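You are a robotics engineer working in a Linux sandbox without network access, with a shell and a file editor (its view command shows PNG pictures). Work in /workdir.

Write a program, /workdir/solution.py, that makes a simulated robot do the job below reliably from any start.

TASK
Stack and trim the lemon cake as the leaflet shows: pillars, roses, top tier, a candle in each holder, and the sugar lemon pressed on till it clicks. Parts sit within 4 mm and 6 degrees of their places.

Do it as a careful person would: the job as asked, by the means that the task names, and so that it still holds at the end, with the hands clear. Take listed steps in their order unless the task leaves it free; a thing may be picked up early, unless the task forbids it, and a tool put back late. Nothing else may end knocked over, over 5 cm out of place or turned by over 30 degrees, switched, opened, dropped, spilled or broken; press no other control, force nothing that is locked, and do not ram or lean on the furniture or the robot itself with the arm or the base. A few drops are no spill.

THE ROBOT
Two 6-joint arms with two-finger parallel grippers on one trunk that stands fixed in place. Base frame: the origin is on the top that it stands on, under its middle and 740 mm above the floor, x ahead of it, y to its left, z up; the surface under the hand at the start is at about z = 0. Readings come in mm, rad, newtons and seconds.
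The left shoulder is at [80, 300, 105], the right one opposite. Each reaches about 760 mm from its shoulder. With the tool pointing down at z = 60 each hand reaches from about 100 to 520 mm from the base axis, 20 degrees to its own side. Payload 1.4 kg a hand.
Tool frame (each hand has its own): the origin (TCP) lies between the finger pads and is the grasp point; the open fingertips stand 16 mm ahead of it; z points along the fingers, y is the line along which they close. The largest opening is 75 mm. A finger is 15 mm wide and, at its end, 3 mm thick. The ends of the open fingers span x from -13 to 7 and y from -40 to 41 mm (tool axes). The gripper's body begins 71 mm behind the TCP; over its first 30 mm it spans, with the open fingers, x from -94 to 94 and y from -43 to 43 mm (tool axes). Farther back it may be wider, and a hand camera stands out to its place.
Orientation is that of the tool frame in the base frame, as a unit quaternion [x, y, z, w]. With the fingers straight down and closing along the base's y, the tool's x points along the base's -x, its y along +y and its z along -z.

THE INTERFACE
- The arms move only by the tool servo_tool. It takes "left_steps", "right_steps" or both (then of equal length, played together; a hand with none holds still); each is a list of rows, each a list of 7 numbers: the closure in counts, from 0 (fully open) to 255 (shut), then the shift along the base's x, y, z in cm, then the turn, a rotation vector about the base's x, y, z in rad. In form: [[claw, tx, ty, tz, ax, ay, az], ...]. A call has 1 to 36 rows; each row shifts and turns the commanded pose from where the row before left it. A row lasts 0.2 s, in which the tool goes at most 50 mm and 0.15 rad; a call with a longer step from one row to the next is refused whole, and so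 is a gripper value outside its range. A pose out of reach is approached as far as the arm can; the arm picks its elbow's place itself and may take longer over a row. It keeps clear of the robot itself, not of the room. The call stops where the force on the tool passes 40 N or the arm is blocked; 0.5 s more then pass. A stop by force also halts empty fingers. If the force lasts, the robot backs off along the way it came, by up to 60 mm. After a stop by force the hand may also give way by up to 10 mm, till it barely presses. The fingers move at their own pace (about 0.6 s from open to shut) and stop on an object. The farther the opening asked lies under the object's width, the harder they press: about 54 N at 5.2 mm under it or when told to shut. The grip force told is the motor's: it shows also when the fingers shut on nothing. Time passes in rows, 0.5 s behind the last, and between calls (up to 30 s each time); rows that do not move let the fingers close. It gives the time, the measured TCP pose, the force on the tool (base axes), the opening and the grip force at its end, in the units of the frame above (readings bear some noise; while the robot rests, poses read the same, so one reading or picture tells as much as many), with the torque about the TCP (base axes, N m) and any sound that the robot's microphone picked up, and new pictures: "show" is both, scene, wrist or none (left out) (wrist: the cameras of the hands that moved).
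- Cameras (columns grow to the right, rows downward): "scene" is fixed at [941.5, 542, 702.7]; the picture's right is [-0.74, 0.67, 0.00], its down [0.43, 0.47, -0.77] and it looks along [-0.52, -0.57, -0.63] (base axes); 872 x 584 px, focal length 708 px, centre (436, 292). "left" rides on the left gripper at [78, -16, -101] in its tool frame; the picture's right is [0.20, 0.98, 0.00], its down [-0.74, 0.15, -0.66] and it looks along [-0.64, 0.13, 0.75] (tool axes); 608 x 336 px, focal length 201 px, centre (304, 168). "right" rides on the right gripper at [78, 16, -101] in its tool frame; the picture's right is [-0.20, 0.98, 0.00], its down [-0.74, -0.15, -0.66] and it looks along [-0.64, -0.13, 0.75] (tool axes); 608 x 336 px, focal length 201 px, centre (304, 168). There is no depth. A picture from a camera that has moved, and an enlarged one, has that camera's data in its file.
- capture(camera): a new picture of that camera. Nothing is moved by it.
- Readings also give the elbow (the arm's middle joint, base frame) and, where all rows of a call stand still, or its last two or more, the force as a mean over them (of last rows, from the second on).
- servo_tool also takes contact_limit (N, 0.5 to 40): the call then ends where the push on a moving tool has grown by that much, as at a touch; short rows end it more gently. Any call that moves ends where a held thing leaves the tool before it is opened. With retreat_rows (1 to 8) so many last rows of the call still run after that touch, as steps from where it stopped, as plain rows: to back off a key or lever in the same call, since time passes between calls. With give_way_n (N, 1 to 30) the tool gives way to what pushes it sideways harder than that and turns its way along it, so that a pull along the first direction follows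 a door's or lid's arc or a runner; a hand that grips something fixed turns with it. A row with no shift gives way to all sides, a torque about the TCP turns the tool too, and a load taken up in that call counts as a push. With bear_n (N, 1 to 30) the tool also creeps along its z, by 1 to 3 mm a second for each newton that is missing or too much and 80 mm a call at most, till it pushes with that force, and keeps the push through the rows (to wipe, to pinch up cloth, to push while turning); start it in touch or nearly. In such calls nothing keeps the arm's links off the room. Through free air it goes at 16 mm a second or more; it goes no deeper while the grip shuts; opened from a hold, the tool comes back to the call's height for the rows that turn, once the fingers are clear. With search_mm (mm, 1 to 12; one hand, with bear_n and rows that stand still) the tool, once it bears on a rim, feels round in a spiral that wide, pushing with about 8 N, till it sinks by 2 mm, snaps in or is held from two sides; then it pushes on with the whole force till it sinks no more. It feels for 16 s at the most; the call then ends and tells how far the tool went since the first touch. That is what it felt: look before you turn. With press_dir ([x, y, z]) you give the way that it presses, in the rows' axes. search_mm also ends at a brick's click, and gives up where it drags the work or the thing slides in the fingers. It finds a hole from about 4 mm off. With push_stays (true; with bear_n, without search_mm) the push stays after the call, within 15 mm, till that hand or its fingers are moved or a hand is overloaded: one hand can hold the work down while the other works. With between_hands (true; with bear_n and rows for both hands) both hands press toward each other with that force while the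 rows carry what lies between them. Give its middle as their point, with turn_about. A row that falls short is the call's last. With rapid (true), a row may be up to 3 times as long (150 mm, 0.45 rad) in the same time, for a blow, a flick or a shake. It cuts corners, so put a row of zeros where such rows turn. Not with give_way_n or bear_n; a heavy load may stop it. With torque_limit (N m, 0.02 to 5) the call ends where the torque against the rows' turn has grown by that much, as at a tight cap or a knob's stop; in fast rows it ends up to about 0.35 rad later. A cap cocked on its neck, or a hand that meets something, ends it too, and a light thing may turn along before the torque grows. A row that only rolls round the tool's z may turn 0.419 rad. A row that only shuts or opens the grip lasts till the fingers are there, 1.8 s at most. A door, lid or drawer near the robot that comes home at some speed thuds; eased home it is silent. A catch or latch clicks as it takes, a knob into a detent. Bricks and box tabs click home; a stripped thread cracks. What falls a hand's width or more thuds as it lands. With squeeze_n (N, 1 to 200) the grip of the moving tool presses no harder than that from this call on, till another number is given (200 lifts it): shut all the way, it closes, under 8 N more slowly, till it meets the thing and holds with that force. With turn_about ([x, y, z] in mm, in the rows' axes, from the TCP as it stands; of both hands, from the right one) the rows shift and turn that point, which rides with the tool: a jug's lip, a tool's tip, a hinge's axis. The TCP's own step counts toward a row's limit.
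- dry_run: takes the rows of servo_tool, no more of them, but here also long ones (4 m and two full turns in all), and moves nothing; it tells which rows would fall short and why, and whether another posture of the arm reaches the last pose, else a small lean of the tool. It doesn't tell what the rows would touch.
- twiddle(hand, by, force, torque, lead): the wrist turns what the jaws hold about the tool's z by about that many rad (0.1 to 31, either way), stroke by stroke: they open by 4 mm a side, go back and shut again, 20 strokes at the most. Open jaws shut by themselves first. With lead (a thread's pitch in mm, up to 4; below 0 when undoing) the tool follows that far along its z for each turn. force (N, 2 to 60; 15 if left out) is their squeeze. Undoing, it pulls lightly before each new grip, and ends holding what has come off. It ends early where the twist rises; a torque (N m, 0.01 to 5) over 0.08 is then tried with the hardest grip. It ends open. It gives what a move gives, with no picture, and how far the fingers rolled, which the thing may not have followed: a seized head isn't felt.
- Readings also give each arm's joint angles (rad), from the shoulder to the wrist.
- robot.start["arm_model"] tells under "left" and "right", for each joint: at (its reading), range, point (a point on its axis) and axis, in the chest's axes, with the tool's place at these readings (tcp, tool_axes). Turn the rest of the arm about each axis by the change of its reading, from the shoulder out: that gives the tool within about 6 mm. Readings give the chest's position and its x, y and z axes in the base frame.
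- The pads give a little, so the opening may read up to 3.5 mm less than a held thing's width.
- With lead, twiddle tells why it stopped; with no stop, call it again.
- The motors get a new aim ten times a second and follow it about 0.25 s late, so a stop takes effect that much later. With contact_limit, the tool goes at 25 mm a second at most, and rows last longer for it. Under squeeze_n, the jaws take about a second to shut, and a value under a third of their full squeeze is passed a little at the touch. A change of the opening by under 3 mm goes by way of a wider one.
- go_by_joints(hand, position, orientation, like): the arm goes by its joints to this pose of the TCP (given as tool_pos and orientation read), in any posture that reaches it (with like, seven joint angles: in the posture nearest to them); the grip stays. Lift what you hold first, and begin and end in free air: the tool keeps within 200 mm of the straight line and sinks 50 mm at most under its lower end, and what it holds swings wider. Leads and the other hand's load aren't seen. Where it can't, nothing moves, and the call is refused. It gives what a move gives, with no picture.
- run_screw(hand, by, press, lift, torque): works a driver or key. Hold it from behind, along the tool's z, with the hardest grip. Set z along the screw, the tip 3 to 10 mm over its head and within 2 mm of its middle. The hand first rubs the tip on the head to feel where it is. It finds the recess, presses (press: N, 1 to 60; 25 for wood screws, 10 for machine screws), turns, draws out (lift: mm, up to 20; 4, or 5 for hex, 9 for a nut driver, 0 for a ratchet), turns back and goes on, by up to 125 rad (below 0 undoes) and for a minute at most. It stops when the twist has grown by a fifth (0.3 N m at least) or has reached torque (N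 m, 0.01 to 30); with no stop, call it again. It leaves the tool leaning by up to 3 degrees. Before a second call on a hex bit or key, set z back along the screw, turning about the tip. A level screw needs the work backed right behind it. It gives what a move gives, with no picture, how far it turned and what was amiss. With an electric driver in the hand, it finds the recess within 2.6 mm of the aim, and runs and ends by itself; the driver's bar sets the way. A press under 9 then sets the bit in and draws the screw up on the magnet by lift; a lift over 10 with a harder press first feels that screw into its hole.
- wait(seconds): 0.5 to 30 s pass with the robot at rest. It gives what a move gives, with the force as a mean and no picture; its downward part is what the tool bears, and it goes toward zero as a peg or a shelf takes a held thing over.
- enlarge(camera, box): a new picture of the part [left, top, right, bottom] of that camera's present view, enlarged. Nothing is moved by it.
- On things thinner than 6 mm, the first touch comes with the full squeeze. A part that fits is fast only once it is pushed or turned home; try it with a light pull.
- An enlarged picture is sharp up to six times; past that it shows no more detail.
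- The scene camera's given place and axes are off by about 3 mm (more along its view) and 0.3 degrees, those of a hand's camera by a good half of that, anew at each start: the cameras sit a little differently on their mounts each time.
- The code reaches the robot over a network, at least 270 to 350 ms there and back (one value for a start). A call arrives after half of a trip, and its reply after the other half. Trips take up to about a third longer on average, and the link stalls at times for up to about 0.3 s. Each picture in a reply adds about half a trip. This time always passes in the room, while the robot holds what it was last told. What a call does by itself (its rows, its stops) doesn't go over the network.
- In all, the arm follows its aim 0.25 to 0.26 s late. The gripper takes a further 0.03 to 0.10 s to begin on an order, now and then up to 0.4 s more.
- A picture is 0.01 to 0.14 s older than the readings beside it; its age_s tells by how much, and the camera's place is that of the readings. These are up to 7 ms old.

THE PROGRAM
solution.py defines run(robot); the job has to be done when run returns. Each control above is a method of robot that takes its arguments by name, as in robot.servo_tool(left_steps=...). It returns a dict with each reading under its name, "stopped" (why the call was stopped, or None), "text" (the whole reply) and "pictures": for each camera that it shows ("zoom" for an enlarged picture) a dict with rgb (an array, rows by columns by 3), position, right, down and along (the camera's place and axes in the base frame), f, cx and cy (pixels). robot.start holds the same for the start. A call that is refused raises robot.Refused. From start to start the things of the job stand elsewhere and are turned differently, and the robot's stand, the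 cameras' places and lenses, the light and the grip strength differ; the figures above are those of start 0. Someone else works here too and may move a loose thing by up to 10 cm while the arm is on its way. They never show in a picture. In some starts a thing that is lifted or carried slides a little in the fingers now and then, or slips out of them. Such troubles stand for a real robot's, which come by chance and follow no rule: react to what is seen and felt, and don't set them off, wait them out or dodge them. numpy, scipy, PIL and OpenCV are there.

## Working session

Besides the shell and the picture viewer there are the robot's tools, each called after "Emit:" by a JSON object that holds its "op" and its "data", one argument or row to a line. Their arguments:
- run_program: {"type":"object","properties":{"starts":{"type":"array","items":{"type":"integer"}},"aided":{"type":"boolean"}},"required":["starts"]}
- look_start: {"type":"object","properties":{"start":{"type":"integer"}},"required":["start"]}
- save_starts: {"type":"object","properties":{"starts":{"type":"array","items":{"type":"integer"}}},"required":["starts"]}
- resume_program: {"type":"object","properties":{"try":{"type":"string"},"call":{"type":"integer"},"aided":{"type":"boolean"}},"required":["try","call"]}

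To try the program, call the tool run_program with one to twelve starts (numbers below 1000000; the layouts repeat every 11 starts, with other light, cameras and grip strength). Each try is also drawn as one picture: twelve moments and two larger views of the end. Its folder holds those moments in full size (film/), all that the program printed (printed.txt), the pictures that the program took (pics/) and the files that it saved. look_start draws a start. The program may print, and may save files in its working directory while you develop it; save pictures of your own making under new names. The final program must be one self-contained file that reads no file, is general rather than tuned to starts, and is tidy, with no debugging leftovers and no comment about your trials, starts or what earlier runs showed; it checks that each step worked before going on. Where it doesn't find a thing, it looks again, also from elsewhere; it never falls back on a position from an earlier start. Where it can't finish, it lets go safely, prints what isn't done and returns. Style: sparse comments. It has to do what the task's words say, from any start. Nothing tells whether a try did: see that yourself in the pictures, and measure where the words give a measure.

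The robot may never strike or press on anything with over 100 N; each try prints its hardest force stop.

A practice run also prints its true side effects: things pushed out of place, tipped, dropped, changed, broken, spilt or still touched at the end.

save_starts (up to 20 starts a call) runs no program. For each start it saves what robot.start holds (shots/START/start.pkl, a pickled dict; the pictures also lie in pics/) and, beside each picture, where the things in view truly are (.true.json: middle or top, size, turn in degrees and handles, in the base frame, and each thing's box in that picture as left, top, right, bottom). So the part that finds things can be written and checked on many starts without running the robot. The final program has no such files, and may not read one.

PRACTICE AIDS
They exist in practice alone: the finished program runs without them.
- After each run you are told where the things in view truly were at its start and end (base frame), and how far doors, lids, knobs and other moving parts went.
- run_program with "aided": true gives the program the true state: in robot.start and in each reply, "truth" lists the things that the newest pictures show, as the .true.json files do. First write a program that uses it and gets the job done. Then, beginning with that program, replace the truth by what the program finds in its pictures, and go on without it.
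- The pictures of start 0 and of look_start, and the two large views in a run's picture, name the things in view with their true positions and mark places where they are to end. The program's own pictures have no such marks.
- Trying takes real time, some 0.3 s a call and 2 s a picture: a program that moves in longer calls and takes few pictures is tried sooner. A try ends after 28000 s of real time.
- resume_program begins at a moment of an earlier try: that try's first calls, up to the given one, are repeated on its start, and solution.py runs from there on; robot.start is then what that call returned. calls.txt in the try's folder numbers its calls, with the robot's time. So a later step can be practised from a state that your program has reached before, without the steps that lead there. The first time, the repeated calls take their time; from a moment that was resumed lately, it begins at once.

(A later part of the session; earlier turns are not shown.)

```bash
cd /workdir; ls; ls dev runs; cat dev/lib.py
```

```text
dev
pics
runs
shots
solution.py
start0
v
dev:
e2.py
e3.py
e4.py
geo1.py
kin0.py
leaf.py
lib.py
mk.sh
montage.py
plan0.py
plan1.py
plan2.py
t.py
tile.py

runs:
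002_start1
003_start1
004_start1
005_start1
006_start2
007_start4
import numpy as np, cv2, pickle
from scipy.spatial.transform import Rotation as Ro
np.set_printoptions(precision=2,suppress=True,linewidth=200)
BASE={'left':np.array([60.,300.,0.]),'right':np.array([60.,-300.,0.])}
def rz(a):
    c,s=np.cos(a),np.sin(a); return np.array([[c,-s,0],[s,c,0],[0,0,1.]])
def tool(yaw,pitch):
    return (Ro.from_euler('z',yaw,degrees=True)*Ro.from_euler('y',180-pitch,degrees=True)).as_matrix()
def ik(hand,p,R):
    """returns joints and margins (stretch mm, angle rad)"""
    C=p-166.3*R[:,2]-44*R[:,0]-BASE[hand]
    az=np.arctan2(C[1],C[0]); Q=rz(-az)@R
    side=np.arcsin(Q[1,2]); th=np.arctan2(Q[0,2],-Q[2,2])
    r=np.hypot(C[0],C[1])-74*np.sin(th)-20; h=C[2]+74*np.cos(th)-105
    d=np.hypot(r,h); L1,L2=264.,252.24
    dd=min(d,L1+L2-1e-6)
    q2=np.arctan2(r,h)-np.arccos(np.clip((L1*L1+dd*dd-L2*L2)/(2*L1*dd),-1,1))
    q3=np.pi-np.arccos(np.clip((L1*L1+L2*L2-dd*dd)/(2*L1*L2),-1,1))+0.2402
    q4=np.pi-th-q2-q3
    x0=np.array([-np.cos(th),0,-np.sin(th)])
    roll=np.arctan2(np.cross(x0,Q[:,0])@Q[:,2],x0@Q[:,0])
    m=min(q2+1.536,3.054-q3,1.536-abs(q4),1.536-abs(side),2.059-abs(roll))
    return np.array([az,q2,q3,q4,side,roll]),L1+L2-d,m
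def proj(c,p):
    d=np.asarray(p,float)-c['position']; z=d@c['along']
    return np.stack([c['cx']+c['f']*(d@c['right'])/z,c['cy']+c['f']*(d@c['down'])/z],-1)
def ray(c,u,v):
    return c['along']+c['right']*(u-c['cx'])/c['f']+c['down']*(v-c['cy'])/c['f']
def onz(c,u,v,z):
    d=ray(c,u,v); return c['position']+d*(z-c['position'][2])/d[2]
def claw(w): return float(np.clip(255*(1-w/75.),0,255))
class Arm:
    def __init__(s,robot,hand,r=None):
        s.robot,s.hand=robot,hand; s.take(r or robot.start); s.c=0 if s.width>70 else claw(s.width)
        if s.r[hand+'_finger_force']>3: s.c=255
    def take(s,r):
        s.r=r; h=s.hand
        s.p=np.array(r[h+'_tool_pos'],float); s.R=Ro.from_quat(r[h+'_orientation']).as_matrix(); s.width=r[h+'_grip_width']; s.F=np.array(r[h+'_ft_force'])
        return r
    def rows(s,rows,**k):
        r=s.robot.servo_tool(**{s.hand+'_steps':[[float(x) for x in row] for row in rows]},**k)
        if 'out of reach' in r['text'] or r['stopped']: print('   !!',r['stopped'],[l for l in r['text'].split('\n') if 'reach' in l])
        return s.take(r)
    def go(s,p,R=None,w=None,v=25,**k):
        if w is not None: s.c=claw(w)
        R=s.R if R is None else R
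        d=np.array(p)-s.p; a=Ro.from_matrix(R@s.R.T).as_rotvec()
        n=min(36,int(max(np.linalg.norm(d)/v,np.linalg.norm(a)/0.1))+1)
        return s.rows([[s.c,*(d/n/10),*(a/n)]]*n,**k)
    def shift(s,d,v=10,**k):
        d=np.array(d,float); n=min(36,int(np.linalg.norm(d)/v)+1)
        return s.rows([[s.c,*(d/n/10),0,0,0]]*n,**k)
    def grip(s,w,**k):
        s.c=claw(w); return s.rows([[s.c,0,0,0,0,0,0]],**k)
def zoomat(robot,name,c,p,w):
    u,v=proj(c,p); H,W=c['rgb'].shape[:2]; h=w*H/W
    u=np.clip(u,w,W-w); v=np.clip(v,h,H-h)
    return robot.enlarge(camera=name,box=[int(u-w),int(v-h),int(u+w),int(v+h)])['pictures']['zoom']
from scipy.optimize import least_squares
def ry(a):
    c,s=np.cos(a),np.sin(a); return np.array([[c,0,s],[0,1,0],[-s,0,c]])
def rx(a):
    c,s=np.cos(a),np.sin(a); return np.array([[1,0,0],[0,c,-s],[0,s,c]])
def fk(hand,q,full=False):
    A=rz(q[0]); S=np.array([20,0,105.]); E=S+ry(q[1])@[0,0,264]; W=E+ry(q[1]+q[2]-np.pi/2)@[245,0,60]
    P=ry(q[1]+q[2]+q[3]); C=W+P@[0,0,74]; R=P@rx(-q[4])@rz(q[5])
    if full:
        H=C+25*R[:,2]; F=(E+W)/2; U=(S+E)/2
        return np.array([0,1.2*(H-S)[0]+(F-S)[0]+1.3*(U-S)[0],1.2*(H-E)[0]+(F-E)[0],1.2*(H-W)[0],-P[2,2]*0+np.sin(q[4])*-P[2,2]*60,0])/1000
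    return BASE[hand]+A@(C+R@[44,0,166.3]),A@R
def cakeholes(C,yaw):
    a=np.radians(yaw+np.r_[45+90*np.arange(4),60*np.arange(6)]); r=np.r_[[40]*4,[70]*6]
    return np.c_[C[0]+r*np.cos(a),C[1]+r*np.sin(a),np.full(10,66.)]
def blobs(im):
    g=im[:,:,0].astype(np.float32); bg=cv2.morphologyEx(g,cv2.MORPH_CLOSE,np.ones((71,71),np.uint8))
    m=(g<0.8*bg).astype(np.uint8); n,l,st,ce=cv2.connectedComponentsWithStats(m); out=[]
    f=im.astype(float); yel=(f[...,2]<0.8*f[...,0])&(f[...,1]>0.75*f[...,0])
    for i in range(1,n):
        if st[i,4]<12: continue
        x,y,w,h,_=st[i]
        if x==0 or y==0 or x+w==g.shape[1] or y+h==g.shape[0]: continue
        ring=cv2.dilate((l==i).astype(np.uint8),np.ones((7,7)))>0; ring&=l!=i
        if yel[ring].mean()>0.9: out.append(ce[i]+.5)
    return np.array(out)
def moved(c,x,p):
    D=Ro.from_rotvec(x[3:]).as_matrix(); d=dict(c); d['position']=p+D@(c['position']-p)+x[:3]
    for k in('right','down','along'): d[k]=D@c[k]
    return d
CAMR={}
def exact(hand,r,c):
    """tool pose with the camera's finer axes"""
    p=np.array(r[hand+'_tool_pos'],float); return p,Ro.from_quat(r[hand+'_orientation']).as_matrix()
def pnp(hand,r,z,H):
    B=blobs(z['rgb']); U=proj(z,H); p,R=exact(hand,r,z)
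    if len(B)<5: return None
    best=max(((sum(np.linalg.norm((U+b-u)[:,None]-B,axis=2).min(0)<18),tuple(b-u)) for b in B for u in U if np.linalg.norm(b-u)<110))
    D=np.linalg.norm((U+best[1])[:,None]-B,axis=2); j=D.argmin(0); ok=D.min(0)<22
    f=least_squares(lambda x:(proj(moved(z,x,p),H[j[ok]])-B[ok]).ravel(),np.zeros(6))
    return ik(hand,p,R)[0],p+f.x[:3],Ro.from_rotvec(f.x[3:]).as_matrix()@R,np.sqrt(np.mean(f.fun**2)),ok.sum(),f.x
def truepose(hand,par,q):
    p,R=fk(hand,q+par[:6]+np.r_[0,par[6:10],0]*fk(hand,q,True)); return p+R@par[10:13],R
def calib(hand,data):
    def res(par):
        o=[par/np.r_[[.04]*6,[.02]*4,[1.5]*3]*.3]
        for q,p,R,*_ in data:
            a,A=truepose(hand,par,q); o+=[a-p,Ro.from_matrix(A@R.T).as_rotvec()*200]
        return np.concatenate(o)
    f=least_squares(res,np.zeros(13),x_scale=np.r_[[.01]*10,1,1,1]); return f.x,f.fun[13:].reshape(-1,6)
def readpose(hand,par,p,R):
    q0=ik(hand,p-R@par[10:13],R)[0]; q=q0
    for _ in range(4): q=q0-par[:6]-np.r_[0,par[6:10],0]*fk(hand,q,True)
    return fk(hand,q)
```

```bash
cd /workdir; cat dev/e4.py; cat runs/007_start4/printed.txt; ls runs/007_start4/pics | head -100
```

```text
import time
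class Timed:
    def __init__(s,r): s._r=r; s.start=r.start; s.Refused=r.Refused; s.log=[]
    def __getattr__(s,n):
        def f(**k):
            t=time.time(); r=getattr(s._r,n)(**k); s.log.append((n,len(k.get('right_steps',[])),len(r.get('pictures') or {}),round(time.time()-t,2))); return r
        return f
def run(robot):
    robot=Timed(robot); h='right'
    A=Arm(robot,h); sc=robot.start['pictures']['scene']; H=cakeholes((489,-43),73); C=[489,-43,66]
    A.shift([0,0,50],v=25)
    A.go([420,-200,190],tool(20,30),w=30)
    data=[]
    def fix():
        r=A.r; z=zoomat(robot,h,r['pictures'][h],C,125); d=pnp(h,r,z,H)
        if d: data.append(d); print(d[4],round(d[3],2),d[5][:3],np.degrees(d[5][3:]),d[0])
    for P,yaw,pitch in [((450,-130,180),30,30),((470,-50,130),25,45),((470,-70,150),65,35),((470,-70,150),0,40)]:
        A.go(P,tool(yaw,pitch),show='wrist'); fix()
    par,res=calib(h,data); print(np.degrees(par[:10]),par[10:]); print(res)
    def goto(G,R,dz,n=2,**k):
        p,Q=readpose(h,par,np.array(G)-dz*R[:,2],R)
        for i in range(n): r=A.go(p,Q,**(k if i==n-1 else {}))
        print('at',np.round(G,1),A.p-p,A.F,A.width); return r
    def pics(G,box=(170,10,440,160)):
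        robot.enlarge(camera=h,box=list(box)); zoomat(robot,'scene',sc,G,60)
    def say(r): print('   ',[l for l in r['text'].split('\n') if not l.startswith(('left','chest','right_joint','right_elbow','right_orient'))])
    T={t['name']:t for t in robot.start['truth'][::-1]}
    x,y,_=T['cake pillar']['centre']; x,y,_=[t for t in robot.start['truth'] if t['name']=='cake pillar'][1]['centre']; R=tool(20,45)
    A.c=claw(34); goto([x,y,160],R,4,1); goto([x,y,78],R,4,3); say(A.grip(0,squeeze_n=30)); A.shift([0,0,40],v=5); pics([x,y,80])
    hx,hy,_=min(H[:4],key=lambda p:np.hypot(p[0]-60,p[1]+300)); A.shift([0,0,30]); goto([hx,hy,78-7+66+5],R,4,3); pics([hx,hy,90])
    say(A.shift([0,0,-37],v=5)); A.grip(34); A.shift([0,0,50])
    x,y,_=T['top cake tier']['centre']; R=tool(-10,60)
    goto([x,y+60,180],R,6,1); goto([x,y,160],R,6,1); pics([x,y,90]); goto([x,y,107],R,6,3); say(A.grip(0,squeeze_n=200)); p0=A.p; say(A.shift([0,0,50],v=5)); pics([x,y,140],(130,0,480,200))
    say(A.shift([0,0,-50],v=5)); A.grip(42); A.shift([0,0,60])
    yaw=np.radians(T['top cake tier']['yaw']-92); L=np.array([x,y])+rz(yaw)[:2,:2]@[54,130]; R=tool(10,45)
    goto([*L,150],R,4,1); goto([*L,85],R,4,1); pics([*L,55]); goto([*L,56],R,4,2); say(A.grip(0,squeeze_n=40)); say(A.shift([0,0,110],v=10)); pics([*L,165])
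    R=tool(-10,45); goto([x,y,165],R,4,1); goto([x,y,127+19+4],R,4,3); pics([x,y,130])
    for k in range(7):
        say(A.shift([0,0,-4],v=4))
    pics([x,y,130])
    say(A.rows([[255,0,0,0,0,0,0]]*10,bear_n=20,press_dir=[0,0,-1])); pics([x,y,130])
    A.grip(42); A.shift([0,0,60]); pics([x,y,130])
    print(robot.log)
   !! None ['right hand out of reach, approached as far as the arm can: row 2 (row 2: joint 4 at its end (1 is at the shoulder); short by 6.0 mm and 0.0 rad)']
10 0.11 [ 0.89 -8.33 -7.5 ] [-1.56  3.04  0.49] [ 0.4   0.3   1.3   1.02  0.06 -0.11]
9 0.12 [  2.92  -9.58 -11.46] [-2.26  2.94  0.56] [ 0.57  0.28  1.64  0.45 -0.09  0.09]
10 0.11 [ 0.76 -6.83 -7.67] [-1.77  2.91  0.71] [ 0.43  0.45  1.23  0.96  0.38 -0.6 ]
8 0.13 [ 2.35 -9.98 -9.12] [-2.15  3.05  0.69] [ 0.59  0.36  1.39  0.78 -0.35  0.48]
[-1.02  2.42 -2.19  3.27  0.6  -1.51 -0.51  0.93 -0.03 -1.19] [-2.85 -1.03  0.08]
[[-0.04  0.4  -0.2   0.26  0.34  0.3 ]
 [ 0.1   0.66  0.85 -0.69 -0.34 -0.22]
 [ 0.36 -0.07 -0.46  1.55 -0.93 -0.8 ]
 [-0.84 -0.51 -0.26 -1.04  0.73 -0.66]]
at [ 417. -240.  160.] [ 1.37  2.74 -3.71] [1.2 0.2 1.6] 34.0
at [ 417. -240.   78.] [ 0.23 -0.23 -1.15] [-0.3  0.1 -1. ] 34.0
    ['time: 22.7', 'right_tool_pos: [414.6, -235.2, 86.6]', 'right_ft_force: [-0.3, 0.4, 0.0]', 'right_mean force: [-0.29, 0.03, 0.17]', 'right_moment: [0.04, -0.02, 0.03]', 'right_grip_width: 18.5', 'right_finger_force: 26.8', "right joints allow a turn about the tool's z of: [2.269, -1.92]"]
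at [453.7 -61.8 142. ] [0.44 1.02 1.01] [-0.1  0.3  0.1] 18.5
    ['time: 36.0', 'right_tool_pos: [450.0, -50.4, 123.8]', 'right_ft_force: [-0.3, 1.0, 1.8]', 'right_moment: [-0.01, 0.02, -0.02]', 'right_grip_width: 18.5', 'right_finger_force: 26.6', "right joints allow a turn about the tool's z of: [1.745, -2.269]"]
at [ 456. -336.  180.] [1.64 1.07 4.53] [-0.1  0.4 -0.8] 33.4
at [ 456. -396.  160.] [-1.39  1.42  3.82] [-0.7  0.9  1.9] 33.4
at [ 456. -396.  107.] [ 0.54 -0.32 -1.42] [ 2.2 -1.2 -0.3] 33.4
    ['time: 49.7', 'right_tool_pos: [451.9, -389.2, 118.7]', 'right_ft_force: [0.7, -0.2, 0.4]', 'right_mean force: [-0.12, -0.05, -0.07]', 'right_moment: [-0.06, -0.03, 0.02]', 'right_grip_width: 13.1', 'right_finger_force: 56.2', "right joints allow a turn about the tool's z of: [2.094, -2.094]"]
    ['time: 52.8', 'right_tool_pos: [442.8, -385.3, 146.0]', 'right_ft_force: [0.0, -0.3, -3.6]', 'right_moment: [-0.04, -0.06, -0.02]', 'right_grip_width: 13.1', 'right_finger_force: 56.6', "right joints allow a turn about the tool's z of: [2.094, -2.094]"]
    ['time: 56.8', 'right_tool_pos: [450.6, -387.6, 118.7]', 'right_ft_force: [-1.1, -0.1, 1.6]', 'right_moment: [-0.07, -0.03, -0.02]', 'right_grip_width: 13.1', 'right_finger_force: 55.8', "right joints allow a turn about the tool's z of: [2.094, -2.094]"]
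at [ 489.  -259.2  150. ] [ 0.99 -2.47  4.2 ] [-2.7 -0.1 -1.8] 42.2
at [ 489.  -259.2   85. ] [0.37 4.09 2.4 ] [0.1 0.  0.2] 42.2
at [ 489.  -259.2   56. ] [ 4.03  0.57 28.23] [-9.  -4.1 36.7] 42.2
    ['time: 69.8', 'right_tool_pos: [491.7, -251.4, 98.9]', 'right_ft_force: [-8.3, -2.6, 34.6]', 'right_mean force: [-8.35, -3.38, 35.67]', 'right_moment: [-0.38, 4.85, 0.34]', 'right_grip_width: 0.0', 'right_finger_force: 43.1', "right joints allow a turn about the tool's z of: [2.094, -2.094]"]
    ['time: 73.1', 'right_tool_pos: [480.5, -253.2, 137.9]', 'right_ft_force: [-0.6, 0.1, -1.2]', 'right_moment: [0.01, -0.04, 0.02]', 'right_grip_width: 0.0', 'right_finger_force: 43.4', "right joints allow a turn about the tool's z of: [2.094, -2.094]"]
at [ 456. -396.  165.] [-0.2   1.93 -0.97] [-0.7  0.6 -0.7] 0.0
at [ 456. -396.  150.] [-0.22 -0.34  0.82] [ 0.   0.6 -0.5] 0.0
    ['time: 81.3', 'right_tool_pos: [455.0, -388.6, 158.6]', 'right_ft_force: [0.5, -0.5, 0.5]', 'right_moment: [0.04, 0.0, 0.0]', 'right_grip_width: 0.0', 'right_finger_force: 42.5', "right joints allow a turn about the tool's z of: [2.094, -2.094]"]
    ['time: 82.6', 'right_tool_pos: [455.1, -388.7, 154.5]', 'right_ft_force: [-0.5, -0.5, -0.1]', 'right_moment: [0.02, 0.04, 0.01]', 'right_grip_width: 0.0', 'right_finger_force: 43.0', "right joints allow a turn about the tool's z of: [2.094, -2.094]"]
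    ['time: 83.8', 'right_tool_pos: [454.7, -388.5, 151.1]', 'right_ft_force: [-1.0, -0.2, 0.2]', 'right_moment: [-0.03, 0.06, -0.01]', 'right_grip_width: 0.0', 'right_finger_force: 43.3', "right joints allow a turn about the tool's z of: [2.094, -2.094]"]
    ['time: 85.1', 'right_tool_pos: [456.6, -388.6, 149.1]', 'right_ft_force: [0.6, -0.1, 1.2]', 'right_moment: [0.03, 0.01, 0.03]', 'right_grip_width: 0.0', 'right_finger_force: 43.3', "right joints allow a turn about the tool's z of: [2.094, -2.094]"]
    ['time: 86.3', 'right_tool_pos: [458.7, -389.1, 147.1]', 'right_ft_force: [-0.3, -0.1, 0.7]', 'right_moment: [0.01, 0.04, 0.02]', 'right_grip_width: 0.0', 'right_finger_force: 43.3', "right joints allow a turn about the tool's z of: [2.094, -2.094]"]
    ['time: 87.5', 'right_tool_pos: [460.1, -389.1, 145.5]', 'right_ft_force: [1.2, -0.8, 2.5]', 'right_moment: [-0.01, 0.04, -0.02]', 'right_grip_width: 0.0', 'right_finger_force: 43.5', "right joints allow a turn about the tool's z of: [2.094, -2.094]"]
    ['time: 88.7', 'right_tool_pos: [461.3, -389.7, 143.8]', 'right_ft_force: [0.3, -0.6, 2.6]', 'right_moment: [0.03, 0.05, 0.03]', 'right_grip_width: 0.0', 'right_finger_force: 42.5', "right joints allow a turn about the tool's z of: [2.094, -2.094]"]
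    ['time: 92.8', 'right_tool_pos: [485.7, -395.6, 125.2]', 'right_ft_force: [0.1, 0.5, 6.3]', 'right_mean force: [-0.37, 0.1, 6.51]', 'right_moment: [0.03, 0.19, -0.01]', 'right_grip_width: 0.0', 'right_finger_force: 43.3', "right joints allow a turn about the tool's z of: [2.094, -2.094]"]
[('servo_tool', 3, 0, 1.21), ('servo_tool', 7, 0, 2.24), ('servo_tool', 4, 1, 2.5), ('enlarge', 0, 1, 1.27), ('servo_tool', 4, 1, 2.27), ('enlarge', 0, 1, 0.98), ('servo_tool', 8, 1, 3.38), ('enlarge', 0, 1, 1.23), ('servo_tool', 12, 1, 4.28), ('enlarge', 0, 1, 1.17), ('servo_tool', 7, 0, 2.83), ('servo_tool', 4, 0, 2.2), ('servo_tool', 1, 0, 1.02), ('servo_tool', 1, 0, 0.93), ('servo_tool', 1, 0, 2.31), ('servo_tool', 9, 0, 5.86), ('enlarge', 0, 1, 1.36), ('enlarge', 0, 1, 1.99), ('servo_tool', 4, 0, 2.85), ('servo_tool', 8, 0, 4.57), ('servo_tool', 1, 0, 1.64), ('servo_tool', 1, 0, 1.47), ('enlarge', 0, 1, 1.27), ('enlarge', 0, 1, 2.02), ('servo_tool', 8, 0, 4.76), ('servo_tool', 1, 0, 1.64), ('servo_tool', 6, 0, 1.91), ('servo_tool', 12, 0, 3.91), ('servo_tool', 3, 0, 1.41), ('enlarge', 0, 1, 1.32), ('enlarge', 0, 1, 1.73), ('servo_tool', 3, 0, 1.44), ('servo_tool', 1, 0, 1.02), ('servo_tool', 1, 0, 1.0), ('servo_tool', 1, 0, 1.58), ('servo_tool', 11, 0, 5.36), ('enlarge', 0, 1, 1.24), ('enlarge', 0, 1, 1.89), ('servo_tool', 11, 0, 4.84), ('servo_tool', 1, 0, 2.62), ('servo_tool', 7, 0, 2.17), ('servo_tool', 6, 0, 2.0), ('servo_tool', 3, 0, 2.27), ('enlarge', 0, 1, 1.24), ('enlarge', 0, 1, 1.7), ('servo_tool', 2, 0, 1.7), ('servo_tool', 2, 0, 2.16), ('servo_tool', 1, 0, 4.66), ('servo_tool', 12, 0, 4.82), ('enlarge', 0, 1, 1.6), ('enlarge', 0, 1, 1.62), ('servo_tool', 6, 0, 2.01), ('servo_tool', 1, 0, 1.02), ('servo_tool', 1, 0, 0.94), ('servo_tool', 1, 0, 1.74), ('enlarge', 0, 1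, 1.01), ('enlarge', 0, 1, 1.53), ('servo_tool', 2, 0, 1.17), ('servo_tool', 2, 0, 1.07), ('servo_tool', 2, 0, 1.13), ('servo_tool', 2, 0, 2.21), ('servo_tool', 2, 0, 1.96), ('servo_tool', 2, 0, 2.01), ('servo_tool', 2, 0, 2.11), ('enlarge', 0, 1, 1.79), ('enlarge', 0, 1, 2.51), ('servo_tool', 10, 0, 5.63), ('enlarge', 0, 1, 1.42), ('enlarge', 0, 1, 2.11), ('servo_tool', 1, 0, 2.85), ('servo_tool', 7, 0, 4.33), ('enlarge', 0, 1, 1.1), ('enlarge', 0, 1, 1.85)]
000_left.json
000_left.png
000_right.json
000_right.png
000_scene.json
000_scene.png
003_right.json
003_right.png
005_zoom.json
005_zoom.png
006_right.json
006_right.png
007_zoom.json
007_zoom.png
008_right.json
008_right.png
010_zoom.json
010_zoom.png
011_right.json
011_right.png
012_zoom.json
012_zoom.png
021_zoom.json
021_zoom.png
022_zoom.json
022_zoom.png
028_zoom.json
028_zoom.png
029_zoom.json
029_zoom.png
037_zoom.json
037_zoom.png
039_zoom.json
039_zoom.png
046_zoom.json
046_zoom.png
047_zoom.json
047_zoom.png
055_zoom.json
055_zoom.png
056_zoom.json
056_zoom.png
063_zoom.json
063_zoom.png
064_zoom.json
064_zoom.png
070_zoom.json
070_zoom.png
071_zoom.json
071_zoom.png
080_zoom.json
080_zoom.png
082_zoom.json
082_zoom.png
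084_zoom.json
084_zoom.png
085_zoom.json
085_zoom.png
089_zoom.json
089_zoom.png
090_zoom.json
090_zoom.png
```

```bash
cd /workdir; P=runs/007_start4/pics; python dev/tile.py v/a.png 3 0.8 $P/037_zoom.png $P/039_zoom.png $P/046_zoom.png $P/047_zoom.png $P/055_zoom.png $P/056_zoom.png $P/063_zoom.png $P/064_zoom.png $P/071_zoom.png; cat dev/tile.py
```

```text
import sys,cv2,numpy as np
out,cols,scale=sys.argv[1],int(sys.argv[2]),float(sys.argv[3])
ims=[]
for f in sys.argv[4:]:
    im=cv2.imread(f); im=cv2.resize(im,None,fx=scale,fy=scale,interpolation=cv2.INTER_AREA if scale<1 else cv2.INTER_CUBIC)
    cv2.putText(im,f.split('/')[-1][:-4],(4,16),0,0.5,(0,0,255),1); ims.append(im)
h=max(i.shape[0] for i in ims); w=max(i.shape[1] for i in ims)
rows=(len(ims)+cols-1)//cols
M=np.zeros((rows*h,cols*w,3),np.uint8)
for k,i in enumerate(ims): M[k//cols*h:k//cols*h+i.shape[0],k%cols*w:k%cols*w+i.shape[1]]=i
cv2.imwrite(out,M)
```

View /workdir/v/a.png

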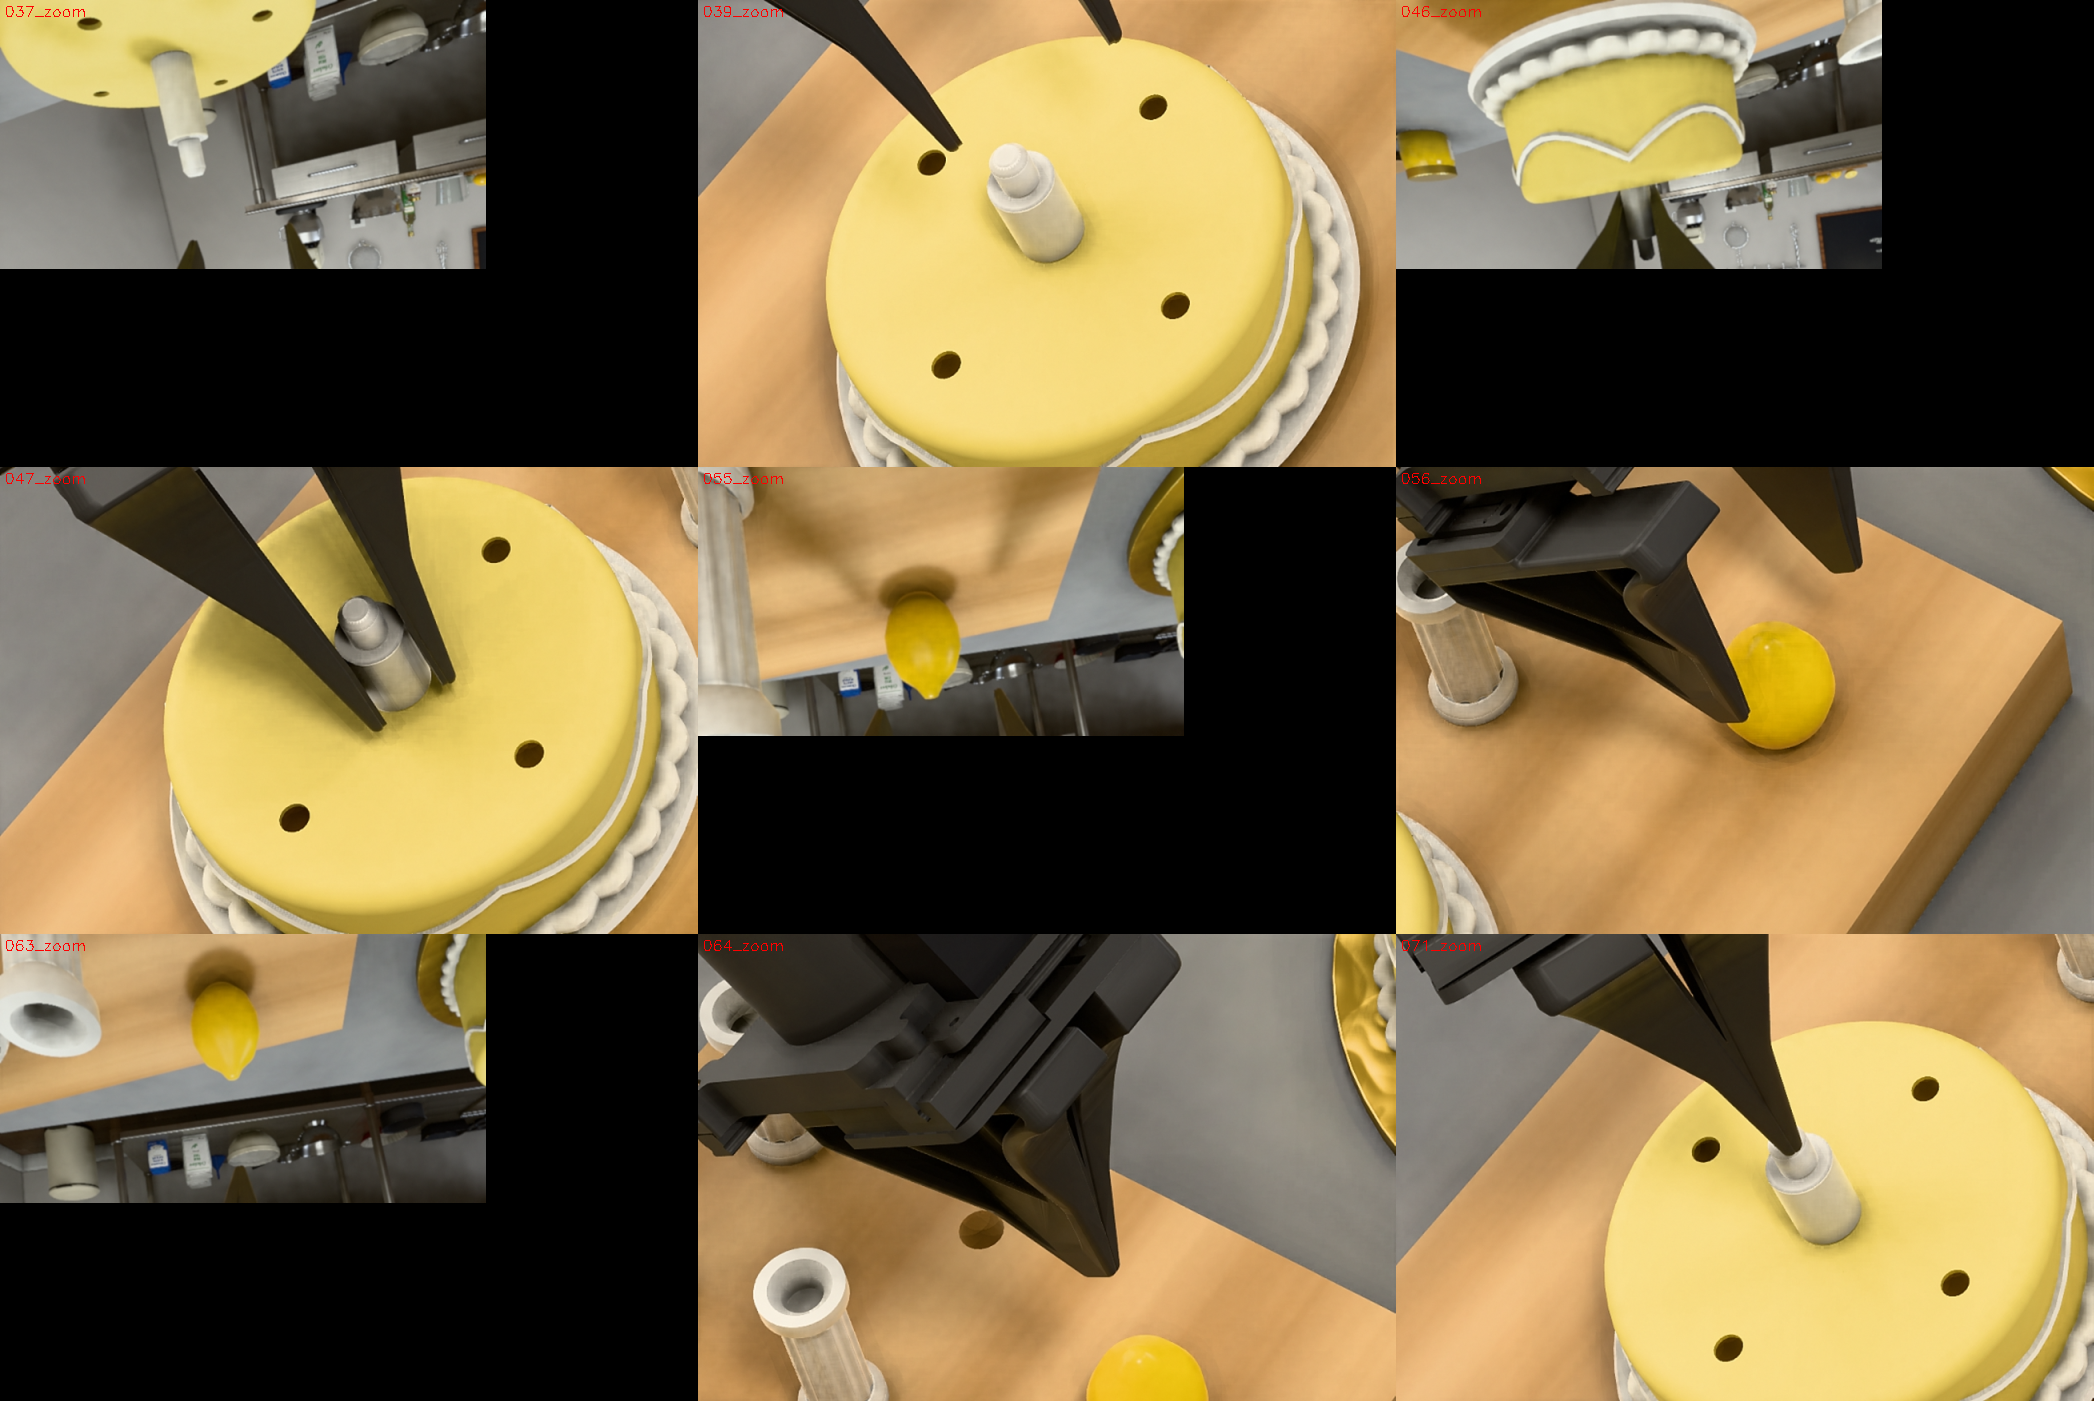

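```bash
cd /workdir; P=runs/006_start2/pics; ls $P/*zoom.png | tr '\n' ' '; echo; head -c 1500 runs/006_start2/calls.txt; echo; cat dev/e3.py
```

```text
runs/006_start2/pics/005_zoom.png runs/006_start2/pics/008_zoom.png runs/006_start2/pics/012_zoom.png runs/006_start2/pics/016_zoom.png runs/006_start2/pics/020_zoom.png runs/006_start2/pics/024_zoom.png runs/006_start2/pics/027_zoom.png runs/006_start2/pics/030_zoom.png runs/006_start2/pics/032_zoom.png runs/006_start2/pics/035_zoom.png runs/006_start2/pics/037_zoom.png runs/006_start2/pics/039_zoom.png runs/006_start2/pics/042_zoom.png runs/006_start2/pics/044_zoom.png runs/006_start2/pics/046_zoom.png runs/006_start2/pics/049_zoom.png runs/006_start2/pics/051_zoom.png runs/006_start2/pics/053_zoom.png runs/006_start2/pics/056_zoom.png runs/006_start2/pics/062_zoom.png runs/006_start2/pics/063_zoom.png runs/006_start2/pics/069_zoom.png runs/006_start2/pics/070_zoom.png runs/006_start2/pics/074_zoom.png runs/006_start2/pics/075_zoom.png runs/006_start2/pics/078_zoom.png runs/006_start2/pics/079_zoom.png runs/006_start2/pics/089_zoom.png runs/006_start2/pics/091_zoom.png runs/006_start2/pics/096_zoom.png runs/006_start2/pics/098_zoom.png runs/006_start2/pics/101_zoom.png runs/006_start2/pics/102_zoom.png runs/006_start2/pics/106_zoom.png runs/006_start2/pics/107_zoom.png runs/006_start2/pics/117_zoom.png runs/006_start2/pics/118_zoom.png runs/006_start2/pics/124_zoom.png runs/006_start2/pics/125_zoom.png runs/006_start2/pics/128_zoom.png runs/006_start2/pics/129_zoom.png runs/006_start2/pics/133_zoom.png runs/006_start2/pics/134_zoom.png 
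1 2.8 s servo_tool
2 5.5 s servo_tool
3 6.6 s servo_tool
4 7.1 s enlarge
5 9.0 s servo_tool
6 10.2 s servo_tool
7 10.8 s enlarge
8 12.4 s servo_tool
9 13.6 s servo_tool
10 14.1 s enlarge
11 16.8 s servo_tool
12 18.0 s servo_tool
13 18.5 s enlarge
14 22.7 s servo_tool
15 23.9 s servo_tool
16 24.5 s enlarge
17 27.1 s servo_tool
18 28.2 s servo_tool
19 28.8 s enlarge
20 31.1 s servo_tool
21 32.5 s servo_tool
22 33.3 s enlarge
23 34.6 s servo_tool
24 35.3 s enlarge
25 36.6 s servo_tool
26 37.2 s enlarge
27 38.5 s servo_tool
28 39.1 s enlarge
29 40.4 s servo_tool
30 40.9 s enlarge
31 42.2 s servo_tool
32 42.7 s enlarge
33 44.0 s servo_tool
34 44.5 s enlarge
35 45.9 s servo_tool
36 46.4 s enlarge
37 47.7 s servo_tool
38 48.2 s enlarge
39 49.8 s servo_tool
40 50.4 s enlarge
41 51.7 s servo_tool
42 52.4 s enlarge
43 53.7 s servo_tool
44 54.3 s enlarge
45 55.6 s servo_tool
46 56.1 s enlarge
47 59.1 s servo_tool
48 60.6 s servo_tool
49 61.7 s servo_tool
50 62.1 s capture
51 62.6 s enlarge
52 63.1 s enlarge
53 64.8 s servo_tool
54 66.0 s servo_tool
55 67.0 s servo_tool
56 67.4 s capture
57 67.9 s enlarge
58 68.5 s enlarge
59 70.7 s servo_tool
60 71.0 s capture
61 71.6 s enlarge
62 72.2 s enlarge
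63 74.5 s servo_tool
64 75.0 s capture
65 75.6 s enlarge
66 76.2 s enlarge
67 78.4 s servo_tool
68 79.7 s servo_tool
69 81.4 s servo_tool
70 83.3 s servo_tool
71 84.8 s servo_tool
72 85.9 s servo_tool
73 86.2 s capture
74 86.8 s enlarge
75 87.4 s enlarge
76 88.9 s servo_tool
77 90.0 s servo_tool
def run(robot):
    A=Arm(robot,'left'); sc=robot.start['pictures']['scene']; H=cakeholes((397,141),87); C=[397,141,66]
    A.go([330,430,170],tool(20,25),w=30)
    data=[]
    def fix():
        r=A.r; z=zoomat(robot,'left',r['pictures']['left'],C,125); d=pnp('left',r,z,H)
        if d: data.append(d); print(d[4],round(d[3],2),d[5][:3],np.degrees(d[5][3:]),d[0])
    for P,yaw,pitch in [((420,230,170),-30,25),((420,130,170),-25,15),((380,150,120),-25,30),((400,120,150),-70,30),((410,150,150),15,30),((340,160,130),-25,50),((410,130,130),-25,20)]:
        A.go(P,tool(yaw,pitch)); A.go(P,tool(yaw,pitch),show='wrist'); fix()
    n=len(data)
    for d in [(0,3,0),(0,3,0),(0,-3,0),(0,-3,0),(3,0,0),(3,0,0),(-3,0,0),(-3,0,0),(0,0,4),(0,0,4),(0,0,-4),(0,0,-4)]:
        A.shift(d,show='wrist'); fix()
    par,res=calib('left',data[:n]); print(np.degrees(par[:10]),par[10:]); print(res)
    for q,p,R,*_ in data[n:]:
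        a,Q=truepose('left',par,q); print(a-p,np.degrees(Ro.from_matrix(Q@R.T).as_rotvec()))
    pickle.dump((data,par),open('cal.pkl','wb'))
    def goto(G,R,dz,n=2,**k):
        p,Q=readpose('left',par,np.array(G)-dz*R[:,2],R)
        for i in range(n): r=A.go(p,Q,**(k if i==n-1 else {}))
        print('at',G,A.p-p,A.F,A.width); return r
    def pics(G):
        c=robot.capture(camera='left')['pictures']['left']
        robot.enlarge(camera='left',box=[200,60,400,170]); zoomat(robot,'scene',sc,G,50)
    T={t['name']:t for t in robot.start['truth'][::-1]}
    for name,zg,dz,w,up in (('sugar rose',37,8,36,25),('candle holder',36,9,28,25),('cake candle',56,6,22,25)):
        x,y,_=T[name]['centre']; R=tool(5,40)
        A.c=claw(w); goto([x,y,120],R,dz,1); goto([x,y,zg+30],R,dz); pics([x,y,zg]); goto([x,y,zg],R,dz,3); pics([x,y,zg])
        r=A.grip(0,squeeze_n=25); print(r['text'][:400]); pics([x,y,zg])
        r=A.shift([0,0,up],v=5); print('lifted',A.F,A.width,r['left_finger_force']); pics([x,y,zg+up])
        r=A.shift([0,0,-up],v=5); print('down',A.F,A.width,r['stopped']); A.grip(w); goto([x,y,120],R,dz,1)
```

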